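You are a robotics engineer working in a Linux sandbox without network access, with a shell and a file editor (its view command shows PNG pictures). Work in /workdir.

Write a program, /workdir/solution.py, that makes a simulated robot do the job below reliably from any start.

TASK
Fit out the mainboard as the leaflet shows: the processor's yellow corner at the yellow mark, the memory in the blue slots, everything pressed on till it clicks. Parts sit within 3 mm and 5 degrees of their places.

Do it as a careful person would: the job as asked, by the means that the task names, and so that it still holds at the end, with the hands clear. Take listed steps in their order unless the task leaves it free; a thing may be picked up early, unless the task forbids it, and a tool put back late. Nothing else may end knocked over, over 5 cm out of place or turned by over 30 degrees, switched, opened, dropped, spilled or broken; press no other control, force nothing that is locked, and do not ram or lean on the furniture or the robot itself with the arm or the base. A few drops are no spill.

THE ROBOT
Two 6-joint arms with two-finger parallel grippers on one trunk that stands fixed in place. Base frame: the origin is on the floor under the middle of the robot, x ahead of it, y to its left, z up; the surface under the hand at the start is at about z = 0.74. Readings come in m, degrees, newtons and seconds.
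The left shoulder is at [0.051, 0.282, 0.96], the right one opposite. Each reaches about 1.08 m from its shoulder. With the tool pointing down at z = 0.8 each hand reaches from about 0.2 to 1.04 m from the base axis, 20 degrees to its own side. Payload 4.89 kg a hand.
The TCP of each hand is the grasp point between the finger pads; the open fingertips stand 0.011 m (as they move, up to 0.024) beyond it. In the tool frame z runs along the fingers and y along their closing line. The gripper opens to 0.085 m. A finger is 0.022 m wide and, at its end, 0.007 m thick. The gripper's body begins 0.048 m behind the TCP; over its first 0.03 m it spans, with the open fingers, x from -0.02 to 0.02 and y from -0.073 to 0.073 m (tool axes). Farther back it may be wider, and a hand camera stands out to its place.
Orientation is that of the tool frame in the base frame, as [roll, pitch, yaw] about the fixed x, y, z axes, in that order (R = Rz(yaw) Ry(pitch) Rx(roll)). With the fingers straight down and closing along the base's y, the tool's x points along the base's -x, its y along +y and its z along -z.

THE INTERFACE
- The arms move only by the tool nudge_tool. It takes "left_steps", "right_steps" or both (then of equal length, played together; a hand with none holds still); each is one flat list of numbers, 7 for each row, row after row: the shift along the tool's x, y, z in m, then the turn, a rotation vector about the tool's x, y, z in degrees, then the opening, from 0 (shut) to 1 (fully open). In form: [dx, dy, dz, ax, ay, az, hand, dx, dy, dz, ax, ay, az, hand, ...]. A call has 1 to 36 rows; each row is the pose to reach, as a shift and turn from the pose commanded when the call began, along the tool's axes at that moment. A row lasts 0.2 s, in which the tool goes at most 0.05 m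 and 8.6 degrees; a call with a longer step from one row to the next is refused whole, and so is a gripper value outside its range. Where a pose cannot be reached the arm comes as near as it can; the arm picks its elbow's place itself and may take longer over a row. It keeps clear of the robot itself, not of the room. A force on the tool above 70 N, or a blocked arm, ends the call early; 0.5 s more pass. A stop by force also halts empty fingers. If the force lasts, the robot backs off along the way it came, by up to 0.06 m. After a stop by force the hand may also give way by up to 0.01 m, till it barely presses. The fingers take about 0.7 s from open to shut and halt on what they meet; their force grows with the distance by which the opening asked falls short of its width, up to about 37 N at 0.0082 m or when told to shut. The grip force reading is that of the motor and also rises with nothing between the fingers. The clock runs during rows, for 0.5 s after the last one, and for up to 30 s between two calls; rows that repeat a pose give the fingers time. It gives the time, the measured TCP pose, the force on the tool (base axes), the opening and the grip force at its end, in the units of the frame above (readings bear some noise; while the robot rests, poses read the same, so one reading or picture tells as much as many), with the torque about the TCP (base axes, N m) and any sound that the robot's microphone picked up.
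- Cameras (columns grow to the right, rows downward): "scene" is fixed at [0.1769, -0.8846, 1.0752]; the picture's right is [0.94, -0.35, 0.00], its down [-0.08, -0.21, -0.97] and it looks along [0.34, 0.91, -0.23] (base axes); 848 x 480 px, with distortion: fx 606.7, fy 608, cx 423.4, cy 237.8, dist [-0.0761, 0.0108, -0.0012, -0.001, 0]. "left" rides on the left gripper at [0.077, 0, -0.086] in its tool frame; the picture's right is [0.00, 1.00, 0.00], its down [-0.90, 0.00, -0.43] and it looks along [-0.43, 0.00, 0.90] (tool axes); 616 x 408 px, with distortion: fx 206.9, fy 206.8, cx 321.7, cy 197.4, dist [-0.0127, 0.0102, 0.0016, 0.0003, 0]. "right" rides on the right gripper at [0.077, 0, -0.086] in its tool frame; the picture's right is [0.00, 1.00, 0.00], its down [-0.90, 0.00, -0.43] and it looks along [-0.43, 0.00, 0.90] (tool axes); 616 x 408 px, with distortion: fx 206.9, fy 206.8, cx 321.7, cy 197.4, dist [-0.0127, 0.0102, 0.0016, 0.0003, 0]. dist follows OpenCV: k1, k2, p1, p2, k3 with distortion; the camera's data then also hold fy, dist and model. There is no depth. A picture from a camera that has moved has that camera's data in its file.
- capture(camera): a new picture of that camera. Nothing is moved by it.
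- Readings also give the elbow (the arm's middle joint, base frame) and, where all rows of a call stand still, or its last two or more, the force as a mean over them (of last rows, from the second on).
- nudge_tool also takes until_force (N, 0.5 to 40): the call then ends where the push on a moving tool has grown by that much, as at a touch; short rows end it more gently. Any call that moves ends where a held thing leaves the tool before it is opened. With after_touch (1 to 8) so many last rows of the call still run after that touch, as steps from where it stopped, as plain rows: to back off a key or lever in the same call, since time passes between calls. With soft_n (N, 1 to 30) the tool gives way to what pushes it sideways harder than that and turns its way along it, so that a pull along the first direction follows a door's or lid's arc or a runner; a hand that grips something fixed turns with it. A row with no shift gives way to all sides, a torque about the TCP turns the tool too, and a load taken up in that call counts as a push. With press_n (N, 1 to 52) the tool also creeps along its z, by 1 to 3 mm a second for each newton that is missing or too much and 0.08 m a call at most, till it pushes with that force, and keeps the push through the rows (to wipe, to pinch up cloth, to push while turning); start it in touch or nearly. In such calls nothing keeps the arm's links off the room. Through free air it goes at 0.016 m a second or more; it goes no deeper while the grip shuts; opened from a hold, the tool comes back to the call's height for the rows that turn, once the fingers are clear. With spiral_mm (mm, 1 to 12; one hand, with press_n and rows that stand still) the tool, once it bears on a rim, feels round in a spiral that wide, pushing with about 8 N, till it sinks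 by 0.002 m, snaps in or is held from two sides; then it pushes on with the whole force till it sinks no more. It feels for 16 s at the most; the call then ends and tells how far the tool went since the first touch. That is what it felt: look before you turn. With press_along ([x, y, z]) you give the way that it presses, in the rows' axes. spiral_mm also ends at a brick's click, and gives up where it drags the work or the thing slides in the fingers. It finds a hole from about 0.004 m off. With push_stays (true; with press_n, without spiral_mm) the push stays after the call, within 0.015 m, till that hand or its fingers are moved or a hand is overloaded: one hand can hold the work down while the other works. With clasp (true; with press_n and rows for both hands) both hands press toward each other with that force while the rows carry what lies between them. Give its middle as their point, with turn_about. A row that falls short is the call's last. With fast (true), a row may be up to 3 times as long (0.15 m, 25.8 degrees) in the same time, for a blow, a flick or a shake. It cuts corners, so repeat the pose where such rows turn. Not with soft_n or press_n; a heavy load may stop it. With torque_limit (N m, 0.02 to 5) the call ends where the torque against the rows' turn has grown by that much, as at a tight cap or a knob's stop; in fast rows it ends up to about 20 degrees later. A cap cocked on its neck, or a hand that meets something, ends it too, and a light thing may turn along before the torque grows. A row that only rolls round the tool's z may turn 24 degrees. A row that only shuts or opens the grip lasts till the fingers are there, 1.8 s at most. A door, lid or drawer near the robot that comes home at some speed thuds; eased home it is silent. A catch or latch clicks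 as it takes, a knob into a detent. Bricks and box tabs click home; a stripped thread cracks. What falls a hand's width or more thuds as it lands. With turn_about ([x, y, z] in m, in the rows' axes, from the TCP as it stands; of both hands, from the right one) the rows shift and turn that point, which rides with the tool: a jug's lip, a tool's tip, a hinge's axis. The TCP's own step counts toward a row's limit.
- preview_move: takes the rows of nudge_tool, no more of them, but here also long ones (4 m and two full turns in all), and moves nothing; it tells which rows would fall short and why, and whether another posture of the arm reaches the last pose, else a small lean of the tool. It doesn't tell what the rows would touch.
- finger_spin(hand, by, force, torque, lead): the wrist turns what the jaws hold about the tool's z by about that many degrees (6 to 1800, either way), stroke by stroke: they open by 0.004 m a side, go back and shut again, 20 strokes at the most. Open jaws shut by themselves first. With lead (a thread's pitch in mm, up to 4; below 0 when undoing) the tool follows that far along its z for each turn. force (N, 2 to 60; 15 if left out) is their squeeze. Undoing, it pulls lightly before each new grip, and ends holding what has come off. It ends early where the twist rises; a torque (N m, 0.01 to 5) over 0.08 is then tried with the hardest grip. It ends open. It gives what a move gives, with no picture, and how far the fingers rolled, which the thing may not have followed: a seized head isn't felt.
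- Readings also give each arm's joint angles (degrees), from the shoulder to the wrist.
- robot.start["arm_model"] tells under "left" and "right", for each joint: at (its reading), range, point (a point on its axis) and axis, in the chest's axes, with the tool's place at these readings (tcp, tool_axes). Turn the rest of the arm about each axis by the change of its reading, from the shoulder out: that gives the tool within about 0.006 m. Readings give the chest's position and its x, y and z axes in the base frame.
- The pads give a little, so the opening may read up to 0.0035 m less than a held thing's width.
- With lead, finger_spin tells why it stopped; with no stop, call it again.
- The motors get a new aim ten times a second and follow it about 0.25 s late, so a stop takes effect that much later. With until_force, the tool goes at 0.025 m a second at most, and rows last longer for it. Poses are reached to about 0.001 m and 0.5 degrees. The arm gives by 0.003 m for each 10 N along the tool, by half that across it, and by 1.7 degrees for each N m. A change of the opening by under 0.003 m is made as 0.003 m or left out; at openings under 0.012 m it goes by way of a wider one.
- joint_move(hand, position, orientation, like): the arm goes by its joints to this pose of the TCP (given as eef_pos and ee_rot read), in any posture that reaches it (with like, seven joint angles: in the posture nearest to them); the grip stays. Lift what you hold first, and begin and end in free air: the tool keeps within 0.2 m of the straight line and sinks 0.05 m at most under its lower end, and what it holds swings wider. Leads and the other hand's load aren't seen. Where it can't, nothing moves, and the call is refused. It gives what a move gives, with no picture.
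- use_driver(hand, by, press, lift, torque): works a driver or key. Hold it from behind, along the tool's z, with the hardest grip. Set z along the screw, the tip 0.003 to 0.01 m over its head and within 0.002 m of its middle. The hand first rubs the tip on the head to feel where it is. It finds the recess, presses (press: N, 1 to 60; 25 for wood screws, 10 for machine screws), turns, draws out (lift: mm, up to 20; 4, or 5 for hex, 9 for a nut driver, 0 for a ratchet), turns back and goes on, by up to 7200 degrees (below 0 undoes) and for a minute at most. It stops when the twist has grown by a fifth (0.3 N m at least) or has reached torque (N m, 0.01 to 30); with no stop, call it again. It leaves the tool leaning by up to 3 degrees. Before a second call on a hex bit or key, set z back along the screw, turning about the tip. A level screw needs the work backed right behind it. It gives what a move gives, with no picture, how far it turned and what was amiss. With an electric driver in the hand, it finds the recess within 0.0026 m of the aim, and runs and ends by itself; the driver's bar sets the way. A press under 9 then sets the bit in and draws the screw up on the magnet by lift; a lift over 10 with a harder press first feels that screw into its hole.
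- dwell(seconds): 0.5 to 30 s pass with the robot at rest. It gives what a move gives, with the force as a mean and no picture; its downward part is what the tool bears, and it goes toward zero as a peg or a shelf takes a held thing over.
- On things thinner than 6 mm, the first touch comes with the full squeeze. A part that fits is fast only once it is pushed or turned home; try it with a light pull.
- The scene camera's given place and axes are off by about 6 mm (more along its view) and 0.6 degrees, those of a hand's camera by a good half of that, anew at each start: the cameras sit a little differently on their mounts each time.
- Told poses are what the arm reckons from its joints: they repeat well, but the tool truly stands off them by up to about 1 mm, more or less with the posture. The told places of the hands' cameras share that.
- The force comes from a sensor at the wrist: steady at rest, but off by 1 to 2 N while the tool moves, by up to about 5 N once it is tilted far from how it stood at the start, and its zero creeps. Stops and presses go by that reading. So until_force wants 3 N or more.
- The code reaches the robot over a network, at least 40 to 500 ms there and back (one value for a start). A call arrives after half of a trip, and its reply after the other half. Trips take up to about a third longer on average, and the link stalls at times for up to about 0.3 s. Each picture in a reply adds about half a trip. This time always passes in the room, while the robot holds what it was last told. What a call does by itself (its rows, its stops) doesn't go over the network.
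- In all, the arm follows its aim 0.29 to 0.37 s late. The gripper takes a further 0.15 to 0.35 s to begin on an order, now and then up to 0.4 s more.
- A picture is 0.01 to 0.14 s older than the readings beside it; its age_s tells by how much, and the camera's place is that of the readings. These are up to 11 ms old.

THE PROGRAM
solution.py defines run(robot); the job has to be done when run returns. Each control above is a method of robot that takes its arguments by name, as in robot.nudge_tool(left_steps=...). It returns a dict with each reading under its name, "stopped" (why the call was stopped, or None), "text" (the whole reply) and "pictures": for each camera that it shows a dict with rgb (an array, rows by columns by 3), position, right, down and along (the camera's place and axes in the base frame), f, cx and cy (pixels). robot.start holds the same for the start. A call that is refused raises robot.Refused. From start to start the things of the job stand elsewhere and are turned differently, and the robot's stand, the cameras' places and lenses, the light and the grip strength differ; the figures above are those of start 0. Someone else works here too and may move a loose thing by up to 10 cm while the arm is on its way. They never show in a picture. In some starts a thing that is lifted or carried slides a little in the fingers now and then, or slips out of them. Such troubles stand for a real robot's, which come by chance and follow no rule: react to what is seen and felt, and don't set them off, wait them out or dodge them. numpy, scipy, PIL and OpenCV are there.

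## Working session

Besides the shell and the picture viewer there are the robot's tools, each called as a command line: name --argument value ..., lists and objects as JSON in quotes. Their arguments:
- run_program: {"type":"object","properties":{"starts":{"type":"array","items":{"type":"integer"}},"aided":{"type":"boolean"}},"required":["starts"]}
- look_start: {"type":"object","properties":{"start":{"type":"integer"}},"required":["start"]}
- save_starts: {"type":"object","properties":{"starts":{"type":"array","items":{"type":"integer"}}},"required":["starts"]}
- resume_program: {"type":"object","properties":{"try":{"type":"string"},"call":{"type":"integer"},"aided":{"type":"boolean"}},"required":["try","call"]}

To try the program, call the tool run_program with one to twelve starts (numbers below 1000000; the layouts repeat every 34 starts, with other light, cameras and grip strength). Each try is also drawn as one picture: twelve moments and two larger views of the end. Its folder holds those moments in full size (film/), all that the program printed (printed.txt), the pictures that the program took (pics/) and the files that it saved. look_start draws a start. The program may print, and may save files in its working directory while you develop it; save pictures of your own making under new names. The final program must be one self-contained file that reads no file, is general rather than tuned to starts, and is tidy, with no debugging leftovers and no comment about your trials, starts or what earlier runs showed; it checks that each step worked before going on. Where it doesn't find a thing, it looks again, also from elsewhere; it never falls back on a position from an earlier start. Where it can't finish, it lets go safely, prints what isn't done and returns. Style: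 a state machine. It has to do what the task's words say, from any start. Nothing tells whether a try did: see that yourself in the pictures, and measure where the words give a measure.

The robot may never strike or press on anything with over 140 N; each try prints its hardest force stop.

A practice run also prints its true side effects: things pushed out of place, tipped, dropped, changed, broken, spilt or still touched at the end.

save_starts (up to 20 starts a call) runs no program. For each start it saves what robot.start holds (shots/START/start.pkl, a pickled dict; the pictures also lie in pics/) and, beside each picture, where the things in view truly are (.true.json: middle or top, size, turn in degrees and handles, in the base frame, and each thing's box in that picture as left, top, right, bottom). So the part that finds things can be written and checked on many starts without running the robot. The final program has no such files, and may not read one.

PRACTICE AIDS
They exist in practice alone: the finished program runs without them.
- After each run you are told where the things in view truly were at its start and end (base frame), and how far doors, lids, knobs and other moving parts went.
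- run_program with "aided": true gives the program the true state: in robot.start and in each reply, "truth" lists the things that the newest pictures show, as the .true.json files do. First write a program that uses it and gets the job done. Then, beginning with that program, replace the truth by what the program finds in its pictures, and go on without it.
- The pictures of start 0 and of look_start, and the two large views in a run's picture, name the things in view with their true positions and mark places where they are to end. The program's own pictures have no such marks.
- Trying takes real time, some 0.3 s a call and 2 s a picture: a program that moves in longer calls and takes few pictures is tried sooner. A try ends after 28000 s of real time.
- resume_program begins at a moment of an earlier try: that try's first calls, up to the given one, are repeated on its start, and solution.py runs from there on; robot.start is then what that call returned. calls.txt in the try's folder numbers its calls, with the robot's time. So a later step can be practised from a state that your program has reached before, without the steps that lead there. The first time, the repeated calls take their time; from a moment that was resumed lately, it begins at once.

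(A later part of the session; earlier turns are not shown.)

```bash
cd /workdir/dev; cat src/a_geometry.py src/b1_models.py src/b2_marks.py | cut -c1-200
```

```text
"""Fits out a mainboard with two arms, part by part in the leaflet's order.

Every part is found by fitting a solid model of it to the hand cameras' pictures.  One hand
picks it up, both cameras measure how it sits in the fingers, and the hand sets it on its
seat and presses it home.  Lengths are in mm, angles in degrees, poses are 4 x 4 matrices.
"""
from collections import namedtuple
from copy import copy
from dataclasses import dataclass
from enum import Enum, auto
from functools import cached_property, lru_cache
from itertools import product
from operator import attrgetter

import cv2
import numpy as np
from numpy.linalg import inv, norm
from scipy.optimize import least_squares
from scipy.spatial import ConvexHull, cKDTree
from scipy.spatial.transform import Rotation

X, Y, Z = range(3)


# ------------------------------------------------------------------------------------ poses

def shift(x=0.0, y=0.0, z=0.0):
    pose = np.eye(4)
    pose[:3, 3] = x, y, z
    return pose


def turn(axes, degrees):
    pose = np.eye(4)
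    pose[:3, :3] = Rotation.from_euler(axes, degrees, degrees=True).as_matrix()
    return pose


def carry(pose, points):
    """Maps points from a pose's own frame into its parent's; takes stacks of poses too."""
    return points @ np.swapaxes(pose[..., :3, :3], -1, -2) + pose[..., None, :3, 3]


def spot(pose, point=(0, 0, 0)):
    return pose[..., :3, :3] @ np.asarray(point, float) + pose[..., :3, 3]


def stepped(pose, step, pivot=(0, 0, 0)):
    """Shifts a pose by step[:3] and turns it by step[3:] (radians) about a point of its own."""
    step = np.asarray(step, float)
    spin = Rotation.from_rotvec(step[..., 3:].reshape(-1, 3)).as_matrix()
    moved = np.broadcast_to(pose, step.shape[:-1] + (4, 4)).copy()
    moved[..., :3, :3] = spin.reshape(step.shape[:-1] + (3, 3)) @ pose[..., :3, :3]
    moved[..., :3, 3] += step[..., :3] + spot(pose, pivot) - spot(moved, pivot)
    return moved


def step_between(start, end, pivot=(0, 0, 0)):
    spin = Rotation.from_matrix(end[:3, :3] @ start[:3, :3].T).as_rotvec()
    return np.r_[spot(end, pivot) - spot(start, pivot), spin]


def apart(start, end, pivot=(0, 0, 0)):
    """Distance and angle between two poses."""
    step = step_between(start, end, pivot)
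    return norm(step[:3]), np.degrees(norm(step[3:]))


def unit(vectors):
    return vectors / (norm(vectors, axis=-1, keepdims=True) + 1e-12)


def tilt_of(pose):
    return np.degrees(np.arccos(np.clip(pose[..., Z, Z], -1, 1)))


def yaw_of(pose):
    return np.degrees(np.arctan2(pose[..., Y, X] - pose[..., X, Y],
                                 pose[..., X, X] + pose[..., Y, Y]))


def levelled(pose):
    return shift(*spot(pose)) @ turn('z', yaw_of(pose))


# ---------------------------------------------------------------------------------- colours

TABLE_GREY = 150.0
ANY = (0, 360)
# Ranges of hue, saturation and brightness (the table has 1) in a white-balanced picture.
TONES = {
    'green': ((105, 170), (0.24, 1), (0.12, 1.3)),
    'blue': ((200, 238), (0.36, 1), (0.15, 1.7)),
    'red': ((-20, 15), (0.33, 1), (0.20, 1.7)),
    'gold': ((30, 60), (0.45, 1), (0.15, 1.7)),
    'purple': ((245, 290), (0.30, 1), (0.35, 1.7)),
    'black': (ANY, (0, 0.28), (0, 0.54)),
    'dark': (ANY, (0, 0.55), (0, 0.65)),
    'grey': (ANY, (0, 0.22), (0.22, 0.85)),
    'white': (ANY, (0, 0.20), (0.80, 2)),
    'light': (ANY, (0, 0.28), (0.62, 2)),
    'metal': (ANY, (0, 0.28), (0.30, 2)),
    'plain': (ANY, (0, 0.30), (0, 2)),
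    'other': (ANY, (0, 1), (0, 2)),
}
TONE = {name: index for index, name in enumerate(TONES)}


@lru_cache(None)
def tone_table():
    """How well each of 64 x 64 x 64 colours fits each tone, from 0 to 1."""
    levels = (np.arange(64, dtype=np.float32) * 4 + 2) / np.float32(TABLE_GREY)
    colours = np.stack(np.meshgrid(levels, levels, levels, indexing='ij'), -1)
    hue, saturation, value = cv2.cvtColor(colours.reshape(1, -1, 3), cv2.COLOR_RGB2HSV)[0].T
    saturation = saturation * value / np.maximum(value, 0.3)

    def within(x, limits, softness):
        return np.clip(1 - np.maximum(limits[0] - x, x - limits[1]) / softness, 0, 1)

    rows = []
    for hues, saturations, values in TONES.values():
        middle = np.mean(hues)
        rows.append(within((hue - middle + 180) % 360 + middle - 180, hues, 15)
                    * within(saturation, saturations, 0.18) * within(value, values, 0.15))
    return np.array(rows, np.float32)


def likeness(colours, tones):
    cell = np.clip(colours, 0, 255).astype(np.int32) >> 2
    return tone_table()[tones, cell[..., 0] << 12 | cell[..., 1] << 6 | cell[..., 2]]


# ----------------------------------------------------------------------------------- solids

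Prism = namedtuple('Prism', 'corners tone')
Outline = namedtuple('Outline', 'points across inner outer')


def prism(section, extent, tone='other', axis=Z):
    """A convex section, given in the two axes that follow `axis`, drawn out along it."""
    corners = [(u, v, level) for level in extent for u, v in section]
    return Prism(np.roll(np.array(corners, float), axis + 1, axis=1), TONE[tone])


def box(x, y, z, tone='other'):
    """Each extent is a pair of limits, or half a width about zero."""
    (x0, x1), (y0, y1), z = ((-e, e) if np.isscalar(e) else e for e in (x, y, z))
    return prism([(x0, y0), (x1, y0), (x1, y1), (x0, y1)], z, tone)


def about(middle, half):
    return middle - half, middle + half


def drum(radius, z, tone='other', x=0.0, y=0.0, sides=20):
    angles = np.linspace(0, 2 * np.pi, sides, endpoint=False)
    return prism(np.c_[x + radius * np.cos(angles), y + radius * np.sin(angles)], z, tone)


class Shape:
    """A union of convex prisms that can be tested against rays and against other shapes."""

    def __init__(self, *prisms):
        self.prisms = prisms
        self.corners = np.vstack([p.corners for p in prisms])
        self.middle = (self.corners.min(0) + self.corners.max(0)) / 2
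        self.radius = norm(self.corners - self.middle, axis=1).max()
        planes = [self._planes(p.corners) for p in prisms]
        self.normals = np.vstack([normals for normals, _ in planes])
        self.offsets = np.concatenate([offsets for _, offsets in planes])
        self.first_plane = np.cumsum([0] + [len(offsets) for _, offsets in planes[:-1]])
        self.first_corner = np.cumsum([0] + [len(p.corners) for p in prisms[:-1]])
        self.tones = np.array([p.tone for p in prisms])

    @staticmethod
    def _planes(corners):
        """Outward normals and offsets of a prism's sides, then of its two ends."""
        low, high = np.split(corners, 2)
        along = high[0] - low[0]
        normals = unit(np.vstack([np.cross(np.roll(low, -1, 0) - low, along), -along, along]))
        anchors = np.vstack([low, low[0], high[0]])
        normals *= np.sign(np.sum(normals * (anchors - corners.mean(0)), 1))[:, None]
        return normals, np.sum(normals * anchors, 1)

    def cast(self, eye, targets):
        """Distance to the first hit (inf for none) and its tone, for rays through targets."""
        slope = (unit(targets - eye) @ self.normals.T + 1e-9).astype(np.float32)
        crossing = (self.offsets - eye @ self.normals.T).astype(np.float32) / slope
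        enter = np.maximum.reduceat(np.where(slope < 0, crossing, -np.inf), self.first_plane, 1)
        leave = np.minimum.reduceat(np.where(slope > 0, crossing, np.inf), self.first_plane, 1)
        enter[(enter > leave) | (enter < 0)] = np.inf
        distance = enter.min(1)
        return distance, np.where(distance < np.inf, self.tones[enter.argmin(1)], TONE['other'])

    def heights_over(self, other, pose):
        """How far each prism of another shape, posed in this one's frame, stays off each of ours."""
        height = carry(pose, other.corners) @ self.normals.T - self.offsets
        lowest = np.minimum.reduceat(height, other.first_corner, 0)
        return np.maximum.reduceat(lowest, self.first_plane, 1)

    @cached_property
    def wrapping(self):
        """A box that holds the shape loosely."""
        return Shape(box(*zip(self.corners.min(0) - 3.5, self.corners.max(0) + 3.5)))

    @cached_property
    def facets(self):
        """The outward normals of the shape's hull, and each facet's distance from the middle."""
        planes = ConvexHull(self.corners - self.middle).equations
        return planes[:, :3], -planes[:, 3]

    @cached_property
    def edges(self):
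        """Evenly spread points on all edges: point, tangent and the two adjoining normals."""
        spacing, rows = max(0.9, self.radius / 25), []
        for part, first in zip(self.prisms, self.first_plane):
            n = len(part.corners) // 2
            for i in range(n):
                j = (i + 1) % n
                for a, b, face in ((i, j, n), (n + i, n + j, n + 1), (j, n + j, j)):
                    start, run = part.corners[a], part.corners[b] - part.corners[a]
                    count = int(norm(run) / spacing + 0.6)
                    rows += [(start + run * (k + 0.5) / count, run, self.normals[first + i],
                              self.normals[first + face]) for k in range(count)]
        return np.array(rows).transpose(1, 0, 2)

    def outline(self, eye, gap):
        """The edge points at which an eye sees the shape end or change its tone."""
        points, tangents, first, second = self.edges
        sight = points - eye
        rim = np.sum(sight * first, 1) * np.sum(sight * second, 1) < 0
        points, sight = points[rim], sight[rim]
        across = unit(np.cross(sight, tangents[rim]))
        across *= np.sign(np.sum(across * (first + second)[rim], 1))[:, None]
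        probes = np.vstack([points + way * across for way in (0.02, -gap, gap)])
        distance, tones = (values.reshape(3, -1) for values in self.cast(eye, probes))
        keep = (distance[0] > norm(sight, axis=1) - 0.5) & (tones[1] != tones[2])
        keep &= tones[1] != TONE['other']
        return Outline(points[keep], across[keep], tones[1, keep], tones[2, keep])

    def surface(self, eye, count=24):
        """Points spread over what an eye sees of the shape, and their tones."""
        axes = np.linalg.svd((self.middle - eye)[None])[2][1:]
        flat = (self.corners - self.middle) @ axes.T
        axes = np.linalg.svd(flat, full_matrices=False)[2] @ axes
        extent = np.abs((self.corners - self.middle) @ axes.T).max(0)
        spread = np.arange(count ** 2)[:, None] * [0.7548777, 0.5698403] % 1 * 2 - 1
        targets = self.middle + (spread * extent) @ axes
        distance, tones = self.cast(eye, targets)
        hit = distance < np.inf
        return eye + unit(targets - eye)[hit] * distance[hit, None], tones[hit]

    @cached_property
    def aspects(self):
        """Directions all around, and for each a fixed number of outline and surface points."""
        height = np.linspace(-0.99, 0.99, 80)
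        angle, ring = np.arange(80) * 2.39996, np.sqrt(1 - height ** 2)
        directions = np.c_[ring * np.cos(angle), ring * np.sin(angle), height]

        def thinned(values):
            return values[np.linspace(0, len(values) - 1, 48).astype(int)]

        rows = []
        for eye in self.middle + directions * (200 + 2 * self.radius):
            rows.append([thinned(v) for v in (*self.outline(eye, 0.8), *self.surface(eye, 16))])
        return directions, [np.array(column) for column in zip(*rows)]


@dataclass(eq=False)
class Body:
    """A shape at a pose."""

    shape: Shape
    pose: np.ndarray

    @cached_property
    def bounds(self):
        corners = carry(self.pose, self.shape.corners)
        return corners.min(0), corners.max(0)

    @cached_property
    def back(self):
        return inv(self.pose)


def ground(points, bodies):
    """The heights at which plumb lines from some points first meet any of some bodies."""
    drops = np.full(len(points), np.inf)
    for body in bodies:
        over = np.all((points > body.bounds[0])[:, :2] & (points < body.bounds[1])[:, :2], 1)
        if over.any():
            starts = carry(body.back, points[over])
            drops[over] = np.minimum(drops[over], body.shape.cast(starts, starts - body.back[:3, Z])[0])
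    return points[:, Z] - drops


def fall_height(shape, pose, bodies):
    """How far a shape is above what lies under it."""
    points = carry(pose, np.vstack([shape.edges[0], shape.middle]))
    points[-1, Z] = points[:, Z].min()
    return np.min(points[:, Z] - ground(points + [0, 0, 4], bodies))


def bedded(shape, pose, bodies):
    """The nearest pose in which a shape stands upright or lies on a face, on ground if that is close."""
    normals, heights = shape.facets
    face = normals[np.argmin(np.where(normals @ pose[Z, :3] < -0.94, heights, np.inf))]
    if tilt_of(pose) < 20:
        face = 0, 0, -1
    for _ in range(3):
        pose = stepped(pose, [0, 0, 0, *np.cross(pose[:3, :3] @ face, (0, 0, -1))], shape.middle)
    drop = fall_height(shape, pose, bodies)
    return shift(z=-drop) @ pose if abs(drop) < 2.6 else pose


def clearance(body, others, enough):
    """A lower bound on the gap between a body and some others; below zero where they overlap."""
    low, high = body.bounds
    for other in others:
        if np.maximum(other.bounds[0] - high, low - other.bounds[1]).max() < enough:
            gaps = np.maximum(other.shape.heights_over(body.shape, other.back @ body.pose),
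                              body.shape.heights_over(other.shape, body.back @ other.pose).T)
            enough = min(enough, gaps.min())
    return enough


def hidden(eye, points, blockers):
    """Which of the points some body hides from the eye."""
    result = np.zeros(len(points), bool)
    if len(points):
        ranges = norm(points - eye, axis=1)
        low, high = np.minimum(points.min(0), eye), np.maximum(points.max(0), eye)
        for body in blockers:
            if np.maximum(body.bounds[0] - high, low - body.bounds[1]).max() < 0:
                distance, _ = body.shape.cast(spot(body.back, eye), carry(body.back, points))
                result |= distance < ranges - 3
    return result


# ----------------------------------------------------------------------------------- models

CORNERS = list(product((1, -1), (1, -1)))
BOARD_HEIGHT = 19.6
SOCKET_X = 35

# The board's frame lies in the middle of its top face, with the ports toward +y.
BOARD = Shape(
    box(122, 122, (-1.6, 0), 'green'), box(137, 137, (-BOARD_HEIGHT, -9.6), 'metal'),
    box(about(SOCKET_X, 21.5), 21.5, (0, 2.9), 'black'),
    box(about(SOCKET_X, 16.5), 16.5, (0, 3), 'gold'),
    *[box(about(112 * i, 7), about(125 * j, 8), (-9.6, 3), 'red') for i, j in CORNERS],
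    *[box(about(SOCKET_X + 39.5 * i, 7.5), about(39.5 * j, 7.5), (0, 13), 'black')
      for i, j in CORNERS],
    *[box(about(42, 68), about(y, 4), (0, 7), 'blue') for y in (-91, -72, 72, 91)],
    *[box(about(42, 68), about(y, 4), (0, 7), 'black') for y in (-81.5, -62.5, 62.5, 81.5)],
    *[box(about(42 + 70 * i, 2), about(77 * j, 18), (0, 13), 'white') for i, j in CORNERS],
    box(about(-50, 4.5), about(32, 46.5), (0, 11), 'black'),
    box(about(-92, 4.5), about(66, 14.5), (0, 11), 'white'),
    box(about(-104, 5.5), about(18, 10.5), (0, 7), 'red'),
    box(about(-78, 20.7), about(-84, 20.7), (0, 6), 'plain'),
    box(about(104, 9.7), 52, (0, 6), 'plain'), box((86, 93), 40, (0, 8), 'black'),
    box((18, 70), (-118, -108), (0, 13), 'plain'),
    box((-7, 15), (102, 122), (0, 31.6), 'plain'), box((22, 74), (102, 122), (0, 27.6), 'plain'),
    box((81, 111), (102, 122), (0, 15.6), 'plain'),
    drum(12.5, (0, 3.5), 'black', -100, -22, sides=8),
    *[drum(3.5, (0, 8), 'metal', x, y, sides=4) for x, y in [
        (-110, 47), (-69, -48), (-37, -30), (-37, -41), (-64, 89), (-64, 99), (-92, -113),
        (-51, -112), (-40, -112)]])


def leaflet_patch(corners, depths, tone):
    flat = prism(corners, depths, tone, axis=X)
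    return flat._replace(corners=carry(shift(z=5) @ turn('y', 29), flat.corners))


LEAFLET = Shape(leaflet_patch([(-219, 0), (219, 0), (226, 312), (-226, 312)], (-5, 9), 'light'),
                box((2, 180), 216, (0, 3), 'light'))
# The leaflet's lowest row of pictures, by which it is recognised.
LEAFLET_FOOT = Shape(
    leaflet_patch([(-216, 0), (110, 0), (110, 96), (-216, 96)], (0, 6), 'light'),
    leaflet_patch([(74, 31), (45, 86), (-26, 66), (1, 10)], (-0.2, 0), 'dark'),
    leaflet_patch([(-93, 9), (-93, 79), (-166, 79), (-166, 9)], (-0.2, 0), 'dark'))

# A grip pinches its frame's origin along the frame's y, with the fingertips `depth` beyond it.
Grip = namedtuple('Grip', 'frame width depth')
CROSSWISE = turn('z', 90)
FLATWISE = turn('x', 90)


@dataclass(eq=False)
class Kind:
    """A sort of part; its frame lies at its foot and, once it is seated, parallel to the board's."""

    name: str
    shape: Shape
    seats: list              # where the parts of this kind go, in the board's frame
    grips: list              # the best first
    quality: float           # the least quality of a fit by which it counts as seen
    rim: float               # height over the seat at which it meets the seat's rim
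    catch: float             # height at which it rests, or is let go, once it has entered
    symmetry: int = 1        # how many turns about z leave it the same
    lookalikes: int = 1      # how many turns leave it the same but for marks and fins
    reversible: bool = False  # whether it has the same outline upside down
    finned: bool = False     # whether fins run along its x
    wired: bool = False      # whether a plug and its leads sit on one half of its -x side
    stands: bool = True      # whether it stands upright on the bare table
    clicks: bool = True
    sunken: bool = False     # whether its seat leaves no room for the fingers
    slack: float = 8.0       # how much wider the fingers open to let it go
    push_at: tuple = ((0, 0),)

    @cached_property
    def turns(self):
        return np.array([turn('z', 360 * k / self.symmetry) for k in range(self.symmetry)])


PROCESSOR = Kind(
    'processor',
    Shape(box(18.75, 18.75, (0, 1.2), 'green'), box(16, 16, (1.2, 4.4), 'metal'),
          prism([(-15.6, 15.6), (-15.6, 6), (-6, 15.6)], (4.4, 4.45), 'gold')),
    seats=[(SOCKET_X, 0, 3)],
    grips=[Grip(shift(z=0.6) @ way, 37.5, 5) for way in (shift(), CROSSWISE)]
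    + [Grip(shift(z=2.8) @ way, 32, 1.2) for way in (shift(), CROSSWISE)],
    quality=0.33, rim=6, catch=7, lookalikes=4, clicks=False, sunken=True)

PROCESSOR_SINK = Kind(
    'processor heat sink',
    Shape(drum(16, (0, 3), 'red', sides=8), box(44, 44, (3, 6), 'grey'),
          box(29, 29, (6, 31.8), 'metal'), box(29, 29, (31.8, 32), 'plain'),
          *[drum(2.4, (2.9, 6.1), 'dark', 37.5 * i, 37.5 * j, sides=8) for i, j in CORNERS],
          *[box(about(25 * i, 3.2), about(25 * j, 3.2), (32, 33), 'black') for i, j in CORNERS]),
    seats=[(SOCKET_X, 0, 7.4)],
    grips=[Grip(shift(z=22) @ way, 58, 10) for way in (shift(), CROSSWISE)],
    quality=0.36, rim=6, catch=0, symmetry=2, lookalikes=4, finned=True, clicks=False, slack=14)

PIN = Kind(
    'push pin',
    Shape(drum(1.7, (1, 12.3), 'light', sides=10), drum(4.2, (12.3, 25), 'black', sides=14),
          drum(6, (25, 35.6), 'black')),
    seats=[(SOCKET_X + 37.5 * i, 37.5 * j, 0.9) for i, j in CORNERS],
    grips=[Grip(shift(z=30.5), 12, 7.5), Grip(shift(z=16), 8.4, 3.5),
           Grip(shift(z=18) @ FLATWISE, 35.5, 3)],
    quality=0.36, rim=13, catch=9, symmetry=24, stands=False)

FAN = Kind(
    'cooler fan',
    Shape(prism([(30, 27.5), (27.5, 30), (-27.5, 30), (-30, 27.5), (-30, -27.5), (-27.5, -30),
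                 (27.5, -30), (30, -27.5)], (0, 15), 'dark'),
          drum(10.3, (15, 15.05), 'purple'),
          *[drum(2.2, (-0.05, 15.05), 'black', 25 * i, 25 * j, sides=10) for i, j in CORNERS]),
    seats=[(SOCKET_X, 0, 39.4)],
    grips=[Grip(shift(z=7.5) @ way, 60, 5.5) for way in (shift(), CROSSWISE)],
    quality=0.36, rim=5, catch=3, lookalikes=4, reversible=True, wired=True, slack=14)

SQUARE_SINK = Kind(
    'square heat sink', Shape(box(17.5, 17.9, (0, 18), 'gold')),
    seats=[(-78, -84, 2.5)],
    grips=[Grip(shift(z=12), 36, 6), Grip(shift(z=12) @ CROSSWISE, 35, 6)],
    quality=0.26, rim=4, catch=1.5, symmetry=2, lookalikes=4, reversible=True, finned=True)

NARROW_SINK = Kind(
    'narrow heat sink', Shape(box(7, 22, (0, 24), 'blue')),
    seats=[(104, -27, 2.5), (104, 27, 2.5)],
    grips=[Grip(shift(z=17) @ CROSSWISE, 14, 6), Grip(shift(z=14), 44, 5),
           Grip(shift(z=12) @ FLATWISE, 24, 4)],
    quality=0.26, rim=4, catch=1.5, symmetry=2, reversible=True, finned=True, slack=6)

MEMORY = Kind(
    'memory stick',
    Shape(box(66.7, 0.65, (3.5, 31.25), 'green'), box(66.7, 0.65, (0, 3.5), 'gold'),
          *[box(about(side * (13.7 + 14.2 * k), 5.6), 1.8, (9.5, 22.5), 'black')
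            for side in (-1, 1) for k in range(4)],
          box((-56, -15), (-1.9, -1.8), (10.5, 21.5), 'light')),
    seats=[(42, y, 2.5) for y in (-72, -91, 72, 91)],
    grips=[Grip(shift(z=27.5), 3.4, 3.4)]
    + [Grip(shift(x, 0, 15.6) @ FLATWISE, 31.25, 3) for x in (-28, 28, 0, -54, 54)],
    quality=0.26, rim=11, catch=6, lookalikes=2, stands=False, slack=3,
    push_at=((0, 0), (-45, 0), (45, 0)))

MODULE = Kind(
    'security module',
    Shape(box(0.8, 9, (9, 28), 'green'), box(3, 7.75, (0, 9), 'black'),
          box((-2.3, -0.8), 5, (13, 22), 'black'), box((0.8, 2.3), 5, (13, 22), 'black')),
    seats=[(-104, 18, 2.3)],
    grips=[Grip(shift(z=22), 18, 8), Grip(shift(z=25) @ CROSSWISE, 1.6, 2.5),
           Grip(shift(z=4.5), 15.5, 2.5), Grip(shift(z=14) @ FLATWISE, 28, 2.5)],
    quality=0.28, rim=5, catch=2, stands=False, slack=6)

COIN = Kind(
    'coin cell', Shape(drum(10, (0.1, 3.1), 'plain'), drum(9.7, (0, 3.2), 'metal')),
    seats=[(-100, -22, 3.5)], grips=[Grip(shift(z=1.6), 20, 5.5)],
    quality=0.52, rim=5, catch=6, symmetry=24, reversible=True, sunken=True, slack=6)


def bracket(y):
    return [box((-14, 1.5), (y, y + 1), (8, 80), 'metal'), box((-14, 1.5), (y, y + 11), (79, 80), 'metal')]


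NETWORK_CARD = Kind(
    'network card',
    Shape(box(0.8, (-27.7, 49.3), (8, 55.5), 'blue'), box(0.8, 10, (0, 8), 'gold'),
          box((-6.8, -0.8), (-7.7, 11.8), (8, 28.5), 'black'),
          box((-14, -0.8), (30.3, 49.3), (8, 24.5), 'metal'), *bracket(49.3)),
    seats=[(-92, 66, 3.2)],
    grips=[Grip(shift(0, 6, 46) @ CROSSWISE, 1.6, 9),
           Grip(shift(0, 28, 31.5) @ CROSSWISE @ FLATWISE, 47, 4),
           Grip(shift(0, -22, 31.5) @ CROSSWISE @ FLATWISE, 47, 4),
           Grip(shift(0, 0, 27.75) @ CROSSWISE @ FLATWISE, 55.5, 4), Grip(shift(0, 11.3, 36), 78, 4)],
    quality=0.24, rim=8.5, catch=3, stands=False, slack=11)

VIDEO_CARD = Kind(
    'video card',
    Shape(box(0.8, (-61.3, 84), (8, 63), 'red'), box(0.8, 42, (0, 8), 'gold'),
          box((-12.5, -0.8), (-44, 40), (8.5, 57.5), 'black'),
          box((-10, -0.8), (73, 84), (20.5, 55), 'metal'), *bracket(84)),
    seats=[(-50, 32, 3.2)],
    grips=[Grip(shift(-5.8, 2, 50) @ CROSSWISE, 13.2, 11)]
    + [Grip(shift(0, y, 31.5) @ CROSSWISE @ FLATWISE, 63, 4) for y in (-28, 3, 34)],
    quality=0.24, rim=8.5, catch=3, stands=False, slack=10, push_at=((0, 0), (0, -35), (0, 35)))

# The leaflet's order.
KINDS = [PROCESSOR, PROCESSOR_SINK, PIN, FAN, SQUARE_SINK, NARROW_SINK, MEMORY, MODULE, COIN,
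         NETWORK_CARD, VIDEO_CARD]


@dataclass(eq=False)
class Rack:
    """A holder on the table, and the places in it at which it offers parts."""

    shape: Shape
    stock: list

    @cached_property
    def stocked(self):
        parts = [part._replace(corners=part.corners + place)
                 for kind, place in self.stock for part in kind.shape.prisms]
        return Shape(*self.shape.prisms, *parts)


RACKS = [
    Rack(Shape(box(25, 55, (0, 3), 'dark'), box(12, about(24, 12), (3, 14), 'dark'),
               drum(6, (3, 14), 'dark', 0, -36, sides=10)),
         [(PROCESSOR, (0, 24, 14)), (COIN, (0, -36, 14))]),
    Rack(Shape(box(78, 18, (0, 16.5), 'white')), [(PIN, (x, 0, 4)) for x in (60, 20, -20, -60)]),
    Rack(Shape(box(78, 70, (0, 12), 'white')), [(MEMORY, (0, y, 4)) for y in (-56, -20, 16, 52)]),
    Rack(Shape(box(55, 85, (0, 12), 'white')),
         [(MODULE, (-30, -69, 3)), (NETWORK_CARD, (-25, 4, 4)), (VIDEO_CARD, (33, -8, 4))]),
]

# Small bright components on the mainboard that serve as fiducials.
FIDUCIALS = np.array([(x, y, 0) for x, y in [
    (-116.2, 67.0), (-115.8, 84.2), (-112.7, 89.3), (-109.7, -110.2), (-109.4, 108.9),
    (-107.8, -94.5), (-107.4, -70.1), (-103.0, -43.8), (-99.5, -55.1), (-96.7, -1.1),
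    (-96.0, 104.4), (-92.8, -6.6), (-91.8, -39.4), (-90.5, 35.2), (-86.4, 46.2), (-84.6, 35.4),
    (-82.7, -30.6), (-80.0, -24.3), (-79.8, 32.9), (-78.8, 57.7), (-77.6, 51.8), (-75.9, 106.8),
    (-74.4, 64.7), (-74.4, -10.6), (-72.2, 109.0), (-71.0, 76.5), (-70.9, 25.9), (-70.2, 39.7),
    (-69.1, -21.8), (-67.2, 45.9), (-66.0, 79.4), (-64.0, -19.7), (-63.4, 48.4), (-59.9, -30.0),
    (-57.6, -18.1), (-50.6, -93.9), (-50.0, -90.0), (-49.7, -49.0), (-48.8, -84.6),
    (-46.9, -89.2), (-45.9, 112.8), (-43.3, -69.6), (-42.7, -75.4), (-40.9, -60.0),
    (-39.6, 108.8), (-38.5, 1.7), (-35.3, 21.8), (-35.2, -56.8), (-30.6, -47.5), (-29.9, -15.4),
    (-26.6, -8.8), (-23.1, -14.0), (-16.9, 24.4), (-16.7, 19.6), (-16.5, -9.2), (-14.3, -21.8),
    (-13.1, -109.4), (-12.7, 18.7), (-7.6, -110.2), (-6.8, 4.5), (-6.5, -16.9), (-1.5, -13.8),
    (-0.5, -110.1), (-0.1, 4.0), (2.7, -2.1), (8.3, -1.9), (8.7, -52.8), (11.9, 44.3),
    (13.6, -29.1), (16.4, -40.6), (17.0, -33.7), (18.9, -113.4), (22.4, 47.9), (22.4, -45.4),
    (26.5, 53.4), (28.8, -49.8), (29.2, 47.2), (33.6, 41.1), (36.7, 30.2), (41.1, 38.4),
    (41.7, -52.2), (44.6, -49.5), (48.2, -28.0), (52.4, 40.1), (53.4, -29.7), (56.6, 38.4),
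    (63.4, 28.1), (64.3, 34.8), (64.7, 13.7), (74.6, -20.5), (75.5, 0.3), (76.3, -16.6),
    (81.4, 6.3), (90.2, -110.1),
]])
```

```bash
cd /workdir/dev; cat src/c1_vision.py src/c2_search.py
```

```text
# ----------------------------------------------------------------------------------- vision

Fit = namedtuple('Fit', 'pose quality')
quality = attrgetter('quality')


def camera_pose(picture):
    pose = shift(*np.multiply(picture['position'], 1000))
    axes = np.column_stack([picture[name] for name in ('right', 'down', 'along')])
    pose[:3, :3] = Rotation.from_matrix(axes).as_matrix()
    return pose


def evenly_sharp(rgb):
    """Smooths a picture's grain, and sharpens it by as much as its edges are soft."""
    grey = rgb.mean(2)
    edges = cv2.Canny(grey.astype(np.uint8), 60, 120) > 0
    crisp, soft = (np.hypot(cv2.Sobel(image, -1, 1, 0), cv2.Sobel(image, -1, 0, 1))[edges] + 1
                   for image in (grey, cv2.GaussianBlur(grey, (0, 0), 1.2)))
    amount = np.interp(np.median([*crisp / soft, 2]), (1.45, 1.7, 2.05), (1.6, 0.7, 0.1))
    rgb = cv2.GaussianBlur(rgb, (0, 0), 0.6)
    return rgb + np.float32(amount) * (rgb - cv2.GaussianBlur(rgb, (0, 0), 1.2))


class View:
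    """An undistorted, white-balanced picture, where it was taken from, and the hands in it."""

    def __init__(self, picture, pose, gains, hands):
        self.focal = float(picture['f'])
        self.centre = np.array([picture['cx'], picture['cy']], float)
        ideal = np.array([[self.focal, 0, picture['cx']], [0, self.focal, picture['cy']], [0, 0, 1]])
        lens = ideal.copy()
        lens[1, 1] = picture.get('fy', self.focal)
        rgb = np.asarray(picture['rgb'], np.float32)
        self.size = np.array(rgb.shape[1::-1])
        maps = cv2.initUndistortRectifyMap(lens, np.array(picture.get('dist', [0] * 5), float),
                                           None, ideal, rgb.shape[1::-1], cv2.CV_32FC1)
        self.rgb = cv2.remap(evenly_sharp(rgb) * np.float32(gains), *maps, cv2.INTER_CUBIC,
                             borderMode=cv2.BORDER_REPLICATE)
        self.pose, self.hands = pose, hands

    def masked(self, bodies):
        """A copy in which some more bodies count as covered."""
        view = copy(self)
        view.hands = [*self.hands, *bodies]
        vars(view).pop('open_pixels', None)
        return view

    @property
    def eye(self):
        return spot(self.pose)

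    def pixels(self, local):
        """Pixel positions of points given in the camera's frame."""
        return self.centre + self.focal * local[..., :2] / np.maximum(local[..., 2:], 1.0)

    def project(self, points):
        return self.pixels(carry(inv(self.pose), points))

    def rays(self, pixels):
        return np.c_[(pixels - self.centre) / self.focal, np.ones(len(pixels))] @ self.pose[:3, :3].T

    def on_level(self, pixels, z):
        rays = self.rays(pixels)
        return self.eye + rays * (z - self.eye[Z]) / np.minimum(rays[:, 2:], -0.01)

    def grain(self, points):
        """The size of a pixel at some points."""
        return np.maximum((points - self.eye) @ self.pose[:3, Z], 20.0) / self.focal

    @cached_property
    def edge_distance(self):
        edges = cv2.Canny(np.clip(self.rgb, 0, 255).astype(np.uint8), 30, 60)
        return cv2.distanceTransform(255 - edges, cv2.DIST_L2, 3)

    @cached_property
    def open_pixels(self):
        """A coarse mask of the pixels that no hand covers."""
        columns, rows = np.meshgrid(*(np.arange(2, n + 2, 4) for n in self.size))
        far = self.eye + 600 * self.rays(np.c_[columns.ravel(), rows.ravel()])
        return ~hidden(self.eye, far, self.hands).reshape(rows.shape)

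    def framed(self, pixels):
        return np.all((pixels > 3) & (pixels < self.size - 4), -1)

    def shows(self, pixels):
        cell = np.clip(pixels, 0, self.size - 1).astype(int) >> 2
        return self.framed(pixels) & self.open_pixels[cell[..., 1], cell[..., 0]]

    def colours(self, pixels):
        flat = np.clip(pixels, -9, 9999).astype(np.float32).reshape(len(pixels), -1, 2)
        found = cv2.remap(self.rgb, flat, None, cv2.INTER_LINEAR, borderMode=cv2.BORDER_REPLICATE)
        return found.reshape(pixels.shape[:-1] + (3,))

    @cached_property
    def specks(self):
        """Pixel positions of the small bright components on green circuit board."""
        red = self.rgb[..., 0]
        blob = cv2.GaussianBlur(red, (0, 0), 0.8) - cv2.GaussianBlur(red, (0, 0), 2.4)
        ground = cv2.medianBlur(np.clip(self.rgb, 0, 255).astype(np.uint8), 9).astype(int)
        green = ground[..., 1] > np.maximum(ground[..., 0] + 12, ground[..., 2] + 8)
        green = cv2.erode(green.astype(np.uint8), np.ones((5, 5)), borderValue=0)
        v, u = np.nonzero((blob == cv2.dilate(blob, np.ones((5, 5)))) & (blob > 9) & (green > 0))
        return np.c_[u + summit(blob[v, u - 1], blob[v, u], blob[v, u + 1]),
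                     v + summit(blob[v - 1, u], blob[v, u], blob[v + 1, u])]


def summit(before, peak, after):
    """Where the parabola through three neighbouring samples has its top."""
    return np.clip((after - before) / np.maximum(2 * (2 * peak - before - after), 1e-6), -0.5, 0.5)


def contrast(first, second):
    return norm(first - second, axis=-1) / (norm(first + second, axis=-1) / 2 + 40)


def edge_likeness(inside, outside, inner, outer):
    """How well the colours on the two sides of edges fit the tones expected there."""
    same = likeness(outside, inner) * (inner < TONE['grey'])
    beyond = np.where(outer == TONE['other'], 1 - 0.6 * same, likeness(outside, outer))
    return likeness(inside, inner) * (0.3 + 0.7 * beyond)


def rough_scores(shape, poses, views, play, stride=1):
    """A quick measure, from 0 to 1, of how well each of many poses explains the views."""
    if len(poses) > 1000 * stride:
        return np.concatenate([rough_scores(shape, half, views, play, stride)
                               for half in np.array_split(poses, 2)])
    directions, columns = shape.aspects
    columns = [column[:, ::stride] for column in columns]
    faces, edges, weight = np.zeros((3, len(poses)))
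    for view in views:
        local = inv(view.pose) @ poses
        middle = spot(local, shape.middle)
        seen = np.flatnonzero(view.shows(view.pixels(middle)))
        if not len(seen):
            continue
        local, middle = local[seen], middle[seen]
        aspect = np.argmin(np.einsum('ni,nij->nj', middle, local[:, :3, :3]) @ directions.T, 1)
        points, across, inner, outer, surface, tones = (column[aspect] for column in columns)
        gap = across * np.maximum(1.3 * middle[:, Z] / view.focal, play)[:, None, None]
        pixels = view.pixels(carry(local, np.hstack([points - gap, points + gap, surface])))
        inside, outside, face = np.split(view.colours(pixels), 3, 1)
        shown = view.shows(pixels[:, -tones.shape[1]:])
        sharp = np.minimum(contrast(inside, outside) / 0.35, 1)
        faces[seen] += np.mean(likeness(face, tones) * shown, 1)
        edges[seen] += np.mean(sharp * edge_likeness(inside, outside, inner, outer), 1)
        weight[seen] += shown.mean(1)
    weight = np.maximum(weight, min(len(views), 2) * 0.9)
    return faces / weight * (0.2 + 0.8 * edges / weight)


def climb(shape, poses, views, spread, rounds=10, brood=24):
    """Improves each pose by random steps that shrink from round to round."""
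    random = np.random.default_rng(0)
    rows = np.arange(len(poses))
    for scale in np.geomspace(1, 0.15, rounds):
        steps = random.normal(size=(len(poses), brood, 6)) * spread * scale
        steps *= random.random(steps.shape) < 0.6
        steps[:, 0] = 0
        trials = stepped(poses[:, None], steps, shape.middle)
        scores = rough_scores(shape, trials.reshape(-1, 4, 4), views, spread[X] * scale)
        scores = scores.reshape(len(poses), brood)
        poses = trials[rows, scores.argmax(1)]
    return poses, scores.max(1)


class EdgeSearch:
    """A shape's outline in one view, with the picture's edges that lie across each point."""

    OFFSETS = np.arange(-18, 19) * 0.5

    def __init__(self, view, shape, pose, blockers):
        self.view = view
        grain = view.grain(spot(pose, shape.middle))
        line = shape.outline(spot(inv(pose), view.eye), 0.9 * grain)
        sides = [carry(pose, line.points + way * grain * line.across) for way in (-2.5, 2.5)]
        pixels = view.project(carry(pose, line.points))
        covered = hidden(view.eye, np.vstack(sides), [*blockers, *view.hands]).reshape(2, -1)
        keep = view.framed(pixels) & ~covered.any(0)
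        self.points, self.pixels = line.points[keep], pixels[keep]
        self.share = keep.sum() / max(len(keep), 1)
        if not keep.any():
            return
        along = unit(np.cross(carry(pose, self.points) - view.eye, (sides[1] - sides[0])[keep]))
        tangent = unit(view.project(carry(pose, self.points) + along) - self.pixels)
        self.normals = np.c_[tangent[:, 1], -tangent[:, 0]]
        track = self.pixels[:, None] + self.normals[:, None] * self.OFFSETS[:, None]
        left, right = (view.colours(track + way * tangent[:, None]) for way in (-0.7, 0.7))
        colour = (left + right) / 2
        slope = norm(colour[:, 3:-1] - colour[:, 1:-3], axis=-1)
        before, slope, after = slope[:, :-2], slope[:, 1:-1], slope[:, 2:]
        self.places = self.OFFSETS[3:-3] + 0.5 * summit(before, slope, after)
        step = contrast(colour[:, 4:-2], colour[:, 2:-4]) - 0.7 * contrast(left, right)[:, 3:-3]
        fitting = edge_likeness(colour[:, :-6], colour[:, 6:],
                                line.inner[keep, None], line.outer[keep, None])
        self.merits = ((slope >= before) & (slope > after)) * np.clip(step / 0.12 - 0.12, 0, 1)
        self.merits = self.merits * (0.1 + 0.9 * fitting)

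    def pull(self, pose, pivot, blur):
        """Jacobian, pixel misses and weights of the outline points under a pose."""
        world = carry(pose, self.points)
        local = carry(inv(self.view.pose), world)
        now = np.sum((self.view.pixels(local) - self.pixels) * self.normals, 1)
        misses = self.places - now[:, None]
        weights = self.merits * np.exp(-0.5 * (misses / blur) ** 2)
        miss = np.sum(weights ** 2 * misses, 1) / (np.sum(weights ** 2, 1) + 1e-9)
        depth = local[:, 2:]
        slope = np.c_[self.normals, -np.sum(self.normals * local[:, :2] / depth, 1)]
        slope = slope * self.view.focal / depth @ self.view.pose[:3, :3].T
        return np.c_[slope, np.cross(world - spot(pose, pivot), slope)], miss, weights.max(1)


def doubt(shifts, turns, frame=np.eye(4)):
    """The information matrix of a pose known to so many mm and degrees along a frame's axes."""
    axes = np.kron(np.eye(2), frame[:3, :3])
    sigma = np.r_[np.broadcast_to(shifts, 3), np.radians(np.broadcast_to(turns, 3))]
    return axes @ np.diag(sigma ** -2.0) @ axes.T


def refine(shape, pose, views, blockers, prior=None, blurs=(4.0, 2.0, 1.0)):
    """Draws a shape's outline onto the pictures' edges; prior is a pose and its information."""
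    expected, information = prior or (pose, doubt(8, 15))
    for blur in blurs:
        searches = [EdgeSearch(view, shape, pose, blockers) for view in views]
        searches = [search for search in searches if len(search.points)]
        if not searches:
            return Fit(pose, 0.0)
        for width in blur * np.array([1, 1, 0.85, 0.7, 0.7]):
            pulls = [search.pull(pose, shape.middle, width) for search in searches]
            slopes, misses, weights = (np.concatenate(column) for column in zip(*pulls))
            weighted = slopes.T * weights / max(width, 1.0) ** 2
            total = weighted @ slopes + information
            drift = step_between(pose, expected, shape.middle)
            pose = stepped(pose, np.linalg.solve(total, weighted @ misses + information @ drift),
                           shape.middle)
    agreement = [colour_agreement(shape, pose, search.view, blockers) for search in searches]
    shown = min(sum(search.share for search in searches) / min(len(views), 2), 1)
    return Fit(pose, weights.sum() / (len(weights) + 8) * np.sqrt(shown)
               * np.mean(np.concatenate(agreement + [[0.5]])))


def colour_agreement(shape, pose, view, blockers):
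    """How well the picture's colours fit at those surface points that the view shows."""
    points, tones = shape.surface(spot(inv(pose), view.eye), 16)
    points = carry(pose, points)
    pixels = view.project(points)
    keep = view.framed(pixels) & ~hidden(view.eye, points, [*blockers, *view.hands])
    return likeness(view.colours(pixels[keep]), tones[keep]) if keep.any() else np.zeros(0)


SLOT_DEPTH = 14    # how deep an upright part may stand in a rack or a seat


def attitudes(symmetry=1, fallen=False):
    """Ways in which a thing may be turned: upright, or else on any face and leaning too."""
    leans = [shift()]
    if fallen:
        spins = np.arange(0, 360 / symmetry, 90)
        leans += [turn('x', angle) @ turn('z', spin) for angle in (45, 90, 135) for spin in spins]
        leans.append(turn('x', 180))
    return [turn('z', yaw) @ lean for lean in leans
            for yaw in np.arange(0, 360 / (symmetry if abs(lean[Z, Z]) > 0.99 else 1), 15)]


def promising(shape, points, views):
    """Which points have one of a shape's main tones, and edges around them, in most views."""
    share = np.bincount(shape.aspects[1][-1].ravel()) / shape.aspects[1][-1].size
    votes, seen = np.zeros((2, len(points)))
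    for view in views:
        pixels = view.project(points)
        shown = np.flatnonzero(view.shows(pixels))
        if len(shown):
            column, row = pixels[shown].round().astype(int).T
            fitting = np.max([likeness(view.rgb[row, column], tone)
                              for tone in np.flatnonzero(share > 0.15)], 0)
            near_edge = view.edge_distance[row, column] < 0.7 * shape.radius / view.grain(points[shown])
            votes[shown] += (fitting > 0.4) & near_edge
            seen[shown] += 1
    return votes > 0.6 * seen


def distinct(shape, poses, scores, count):
    """The best of many poses, leaving out near copies and crowds in one place."""
    order = np.argsort(-scores)[:4000]
    poses, chosen = poses[order], []
    middles, crowd = spot(poses, shape.middle), np.zeros(len(order))
    while len(chosen) < count and crowd.min() < 1:
        best = np.argmax(crowd < 1)
        chosen.append(poses[best])
        near = norm(middles - middles[best], axis=1) < 0.6 * shape.radius
        alike = np.sum(poses[:, :3, :3] * poses[best, :3, :3], (1, 2)) > 2.7
        crowd += near * np.where(alike, 1, 2.5 / count)
    return np.array(chosen)


def lattice(reach, spacing):
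    """Level offsets in a square grid."""
    across = [np.arange(-(r // spacing), r // spacing + 1) * spacing for r in np.broadcast_to(reach, 2)]
    return np.stack(np.meshgrid(*across, [0.0]), -1).reshape(-1, 3)


def shifted(pose, offsets):
    poses = np.tile(pose, (len(offsets), 1, 1))
    poses[:, :3, 3] += offsets
    return poses


def best_fits(shape, poses, views, blockers, play, upright):
    """Sifts poses that may be off by `play` down to a few fits that run into nothing else."""
    if not len(poses):
        return []
    for stride, keep in ((8, 20000), (3, 3000)):
        if len(poses) > keep:
            poses = poses[np.argsort(-rough_scores(shape, poses, views, play, stride))[:keep]]
    poses = distinct(shape, poses, rough_scores(shape, poses, views, play), 30)
    spread = [play, play] + ([0, 0, 0] if upright else [3, 0.2, 0.2]) + [0.12]
    poses = distinct(shape, *climb(shape, poses, views, np.array(spread)), 10)
    information = doubt((10, 10, 1), (0.3, 0.3, 10)) if upright else doubt(8, 15)
    fits = [refine(shape, pose, views, blockers, (pose, information)) for pose in poses]
    drawn = [shift(z=SLOT_DEPTH * (tilt_of(fit.pose) < 30)) @ fit.pose for fit in fits]
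    return [fit for fit, pose in zip(fits, drawn) if clearance(Body(shape, pose), blockers, 0) > -4]


def resting_poses(shape, views, blockers, grid, ways, aloft):
    """Poses worth a closer look: on the grid's level and, if aloft, on top of other things too."""
    table, poses = grid[0, Z], []
    floor = np.maximum(ground(grid + [0, 0, 85], blockers if aloft else []), table)
    depths = [round(-carry(way, shape.corners - shape.middle)[:, Z].min()) for way in ways]
    for level in 6.6 * np.unique(np.round((floor - table) / 6.6)):
        borne = cKDTree(grid[floor > table + level - 4]).query(grid)[0] < 0.5 * shape.radius
        middles = {}
        for depth in set(depths):
            points = grid[borne & (floor < table + level + depth + 4)] + [0, 0, level + depth]
            middles[depth] = points[promising(shape, points, views)]
        poses += [shifted(way, middles[depth] - spot(way, shape.middle))
                  for way, depth in zip(ways, depths)]
    return np.concatenate(poses)


def search(shape, views, blockers, centre, reach, ways, aloft=False):
    """Fits of a shape within reach of a point of the table, best first."""
    upright = all(tilt_of(way) < 1 for way in ways)
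    twins = [Body(shape.wrapping, body.pose) for body in blockers if body.shape is shape]
    if twins:
        views = [view.masked(twins) for view in views]
    spacing = max(3.5, shape.radius / 7)
    poses = resting_poses(shape, views, blockers, lattice(reach, spacing) + centre, ways, aloft)
    fits = best_fits(shape, poses, views, blockers, spacing / 2, upright)
    if fits:
        qualities = np.array([fit.quality for fit in fits])
        for pose in distinct(shape, np.array([fit.pose for fit in fits]), qualities, 2):
            turned = [stepped(pose, [0, 0, 0, 0, 0, k * np.pi / 2], shape.middle) for k in range(4)]
            nearby = lattice(0.6 * shape.radius, spacing / 3)
            poses = np.concatenate([shifted(start, nearby) for start in turned])
            fits += best_fits(shape, poses, views, blockers, spacing / 5, upright)
    return sorted(fits, key=quality, reverse=True)


def fit_in_hand(shape, hand_pose, place, views):
    """Fits a held part, which may have slid or swung between the pads since it had that place."""
    play, pinch = doubt((3, 0.15, 4), (0.4, 6, 0.15), hand_pose), spot(inv(place), (0, 0, -17))
    starts = [hand_pose @ stepped(place, [0, 0, -slide, 0, swing, 0], pinch)
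              for slide, swing in product((0, 5, 10, -4), (0, -0.2, 0.2))]

    def merit(fit):
        distance, angle = apart(fit.pose, starts[0], pinch)
        return fit.quality / (1 + distance / 40 + angle / 150)

    return max((refine(shape, start, views, [], (start, play)) for start in starts), key=merit)


def ripple(shape, pose, view):
    """How much more a view shows a shape's upper part striped along its x than across it."""
    *halves, top = shape.corners.max(0)
    grid = np.meshgrid(*(np.arange(-half / 2, half / 2, 1.2) for half in halves), [0.85 * top],
                       indexing='ij')
    pixels = view.project(carry(pose, np.stack(grid, -1)[:, :, 0]))
    grey = view.colours(pixels).mean(-1)
    stripes = np.abs(np.diff(grey, 2, Y)).mean() - np.abs(np.diff(grey, 2, X)).mean()
    return stripes * view.shows(pixels).mean()


def glint(shape, pose, view):
    """How much a view shows one half of a shape's -x side lighter than the other."""
    left, near, _ = shape.corners.min(0)
    points = carry(pose, np.array([(left, y, shape.middle[Z]) for y in np.linspace(0.7, -0.7, 20) * near]))
    pixels = view.project(points)
    first, second = view.colours(pixels)[:, 0].reshape(2, -1).mean(1)
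    facing = max(pose[:3, X] @ unit(points.mean(0) - view.eye) - 0.2, 0)
    return facing * (first - second - 12) * view.shows(pixels).all()


def right_way_round(kind, pose, views, blockers):
    """Of the turns that give a part the same outline, the one that its marks and fins show."""
    shape = kind.shape
    flips = [shift(), shift(z=2 * shape.middle[Z]) @ turn('x', 180)][:1 + kind.reversible]
    if tilt_of(pose) < 60 or (kind.finned and tilt_of(pose) > 150):
        flips = [min(flips, key=lambda flip: tilt_of(pose @ flip))]
    poses = np.array([pose @ flip @ turn('z', 360 * k / kind.lookalikes) for flip in flips
                      for k in range(max(kind.lookalikes // kind.symmetry, 1))])
    evidence = 4 * poses[:, Z, Z] + 2 * (np.arange(len(poses)) == 0)
    for view in views:
        points = carry(pose, shape.surface(spot(inv(pose), view.eye), 70)[0])
        pixels = view.project(points)
        area = cv2.contourArea(cv2.convexHull(pixels.astype(np.float32))) / len(points)
        shown = view.framed(pixels) & ~hidden(view.eye, points, [*blockers, *view.hands])
        for index, back in enumerate(inv(poses)):
            tones = shape.cast(spot(back, view.eye), carry(back, points))[1]
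            evidence[index] += (3 * ripple(shape, poses[index], view) if kind.finned
                                else area * likeness(view.colours(pixels), tones)[shown].sum())
            evidence[index] += kind.wired and glint(shape, poses[index], view)
    return poses[evidence.argmax()]
```

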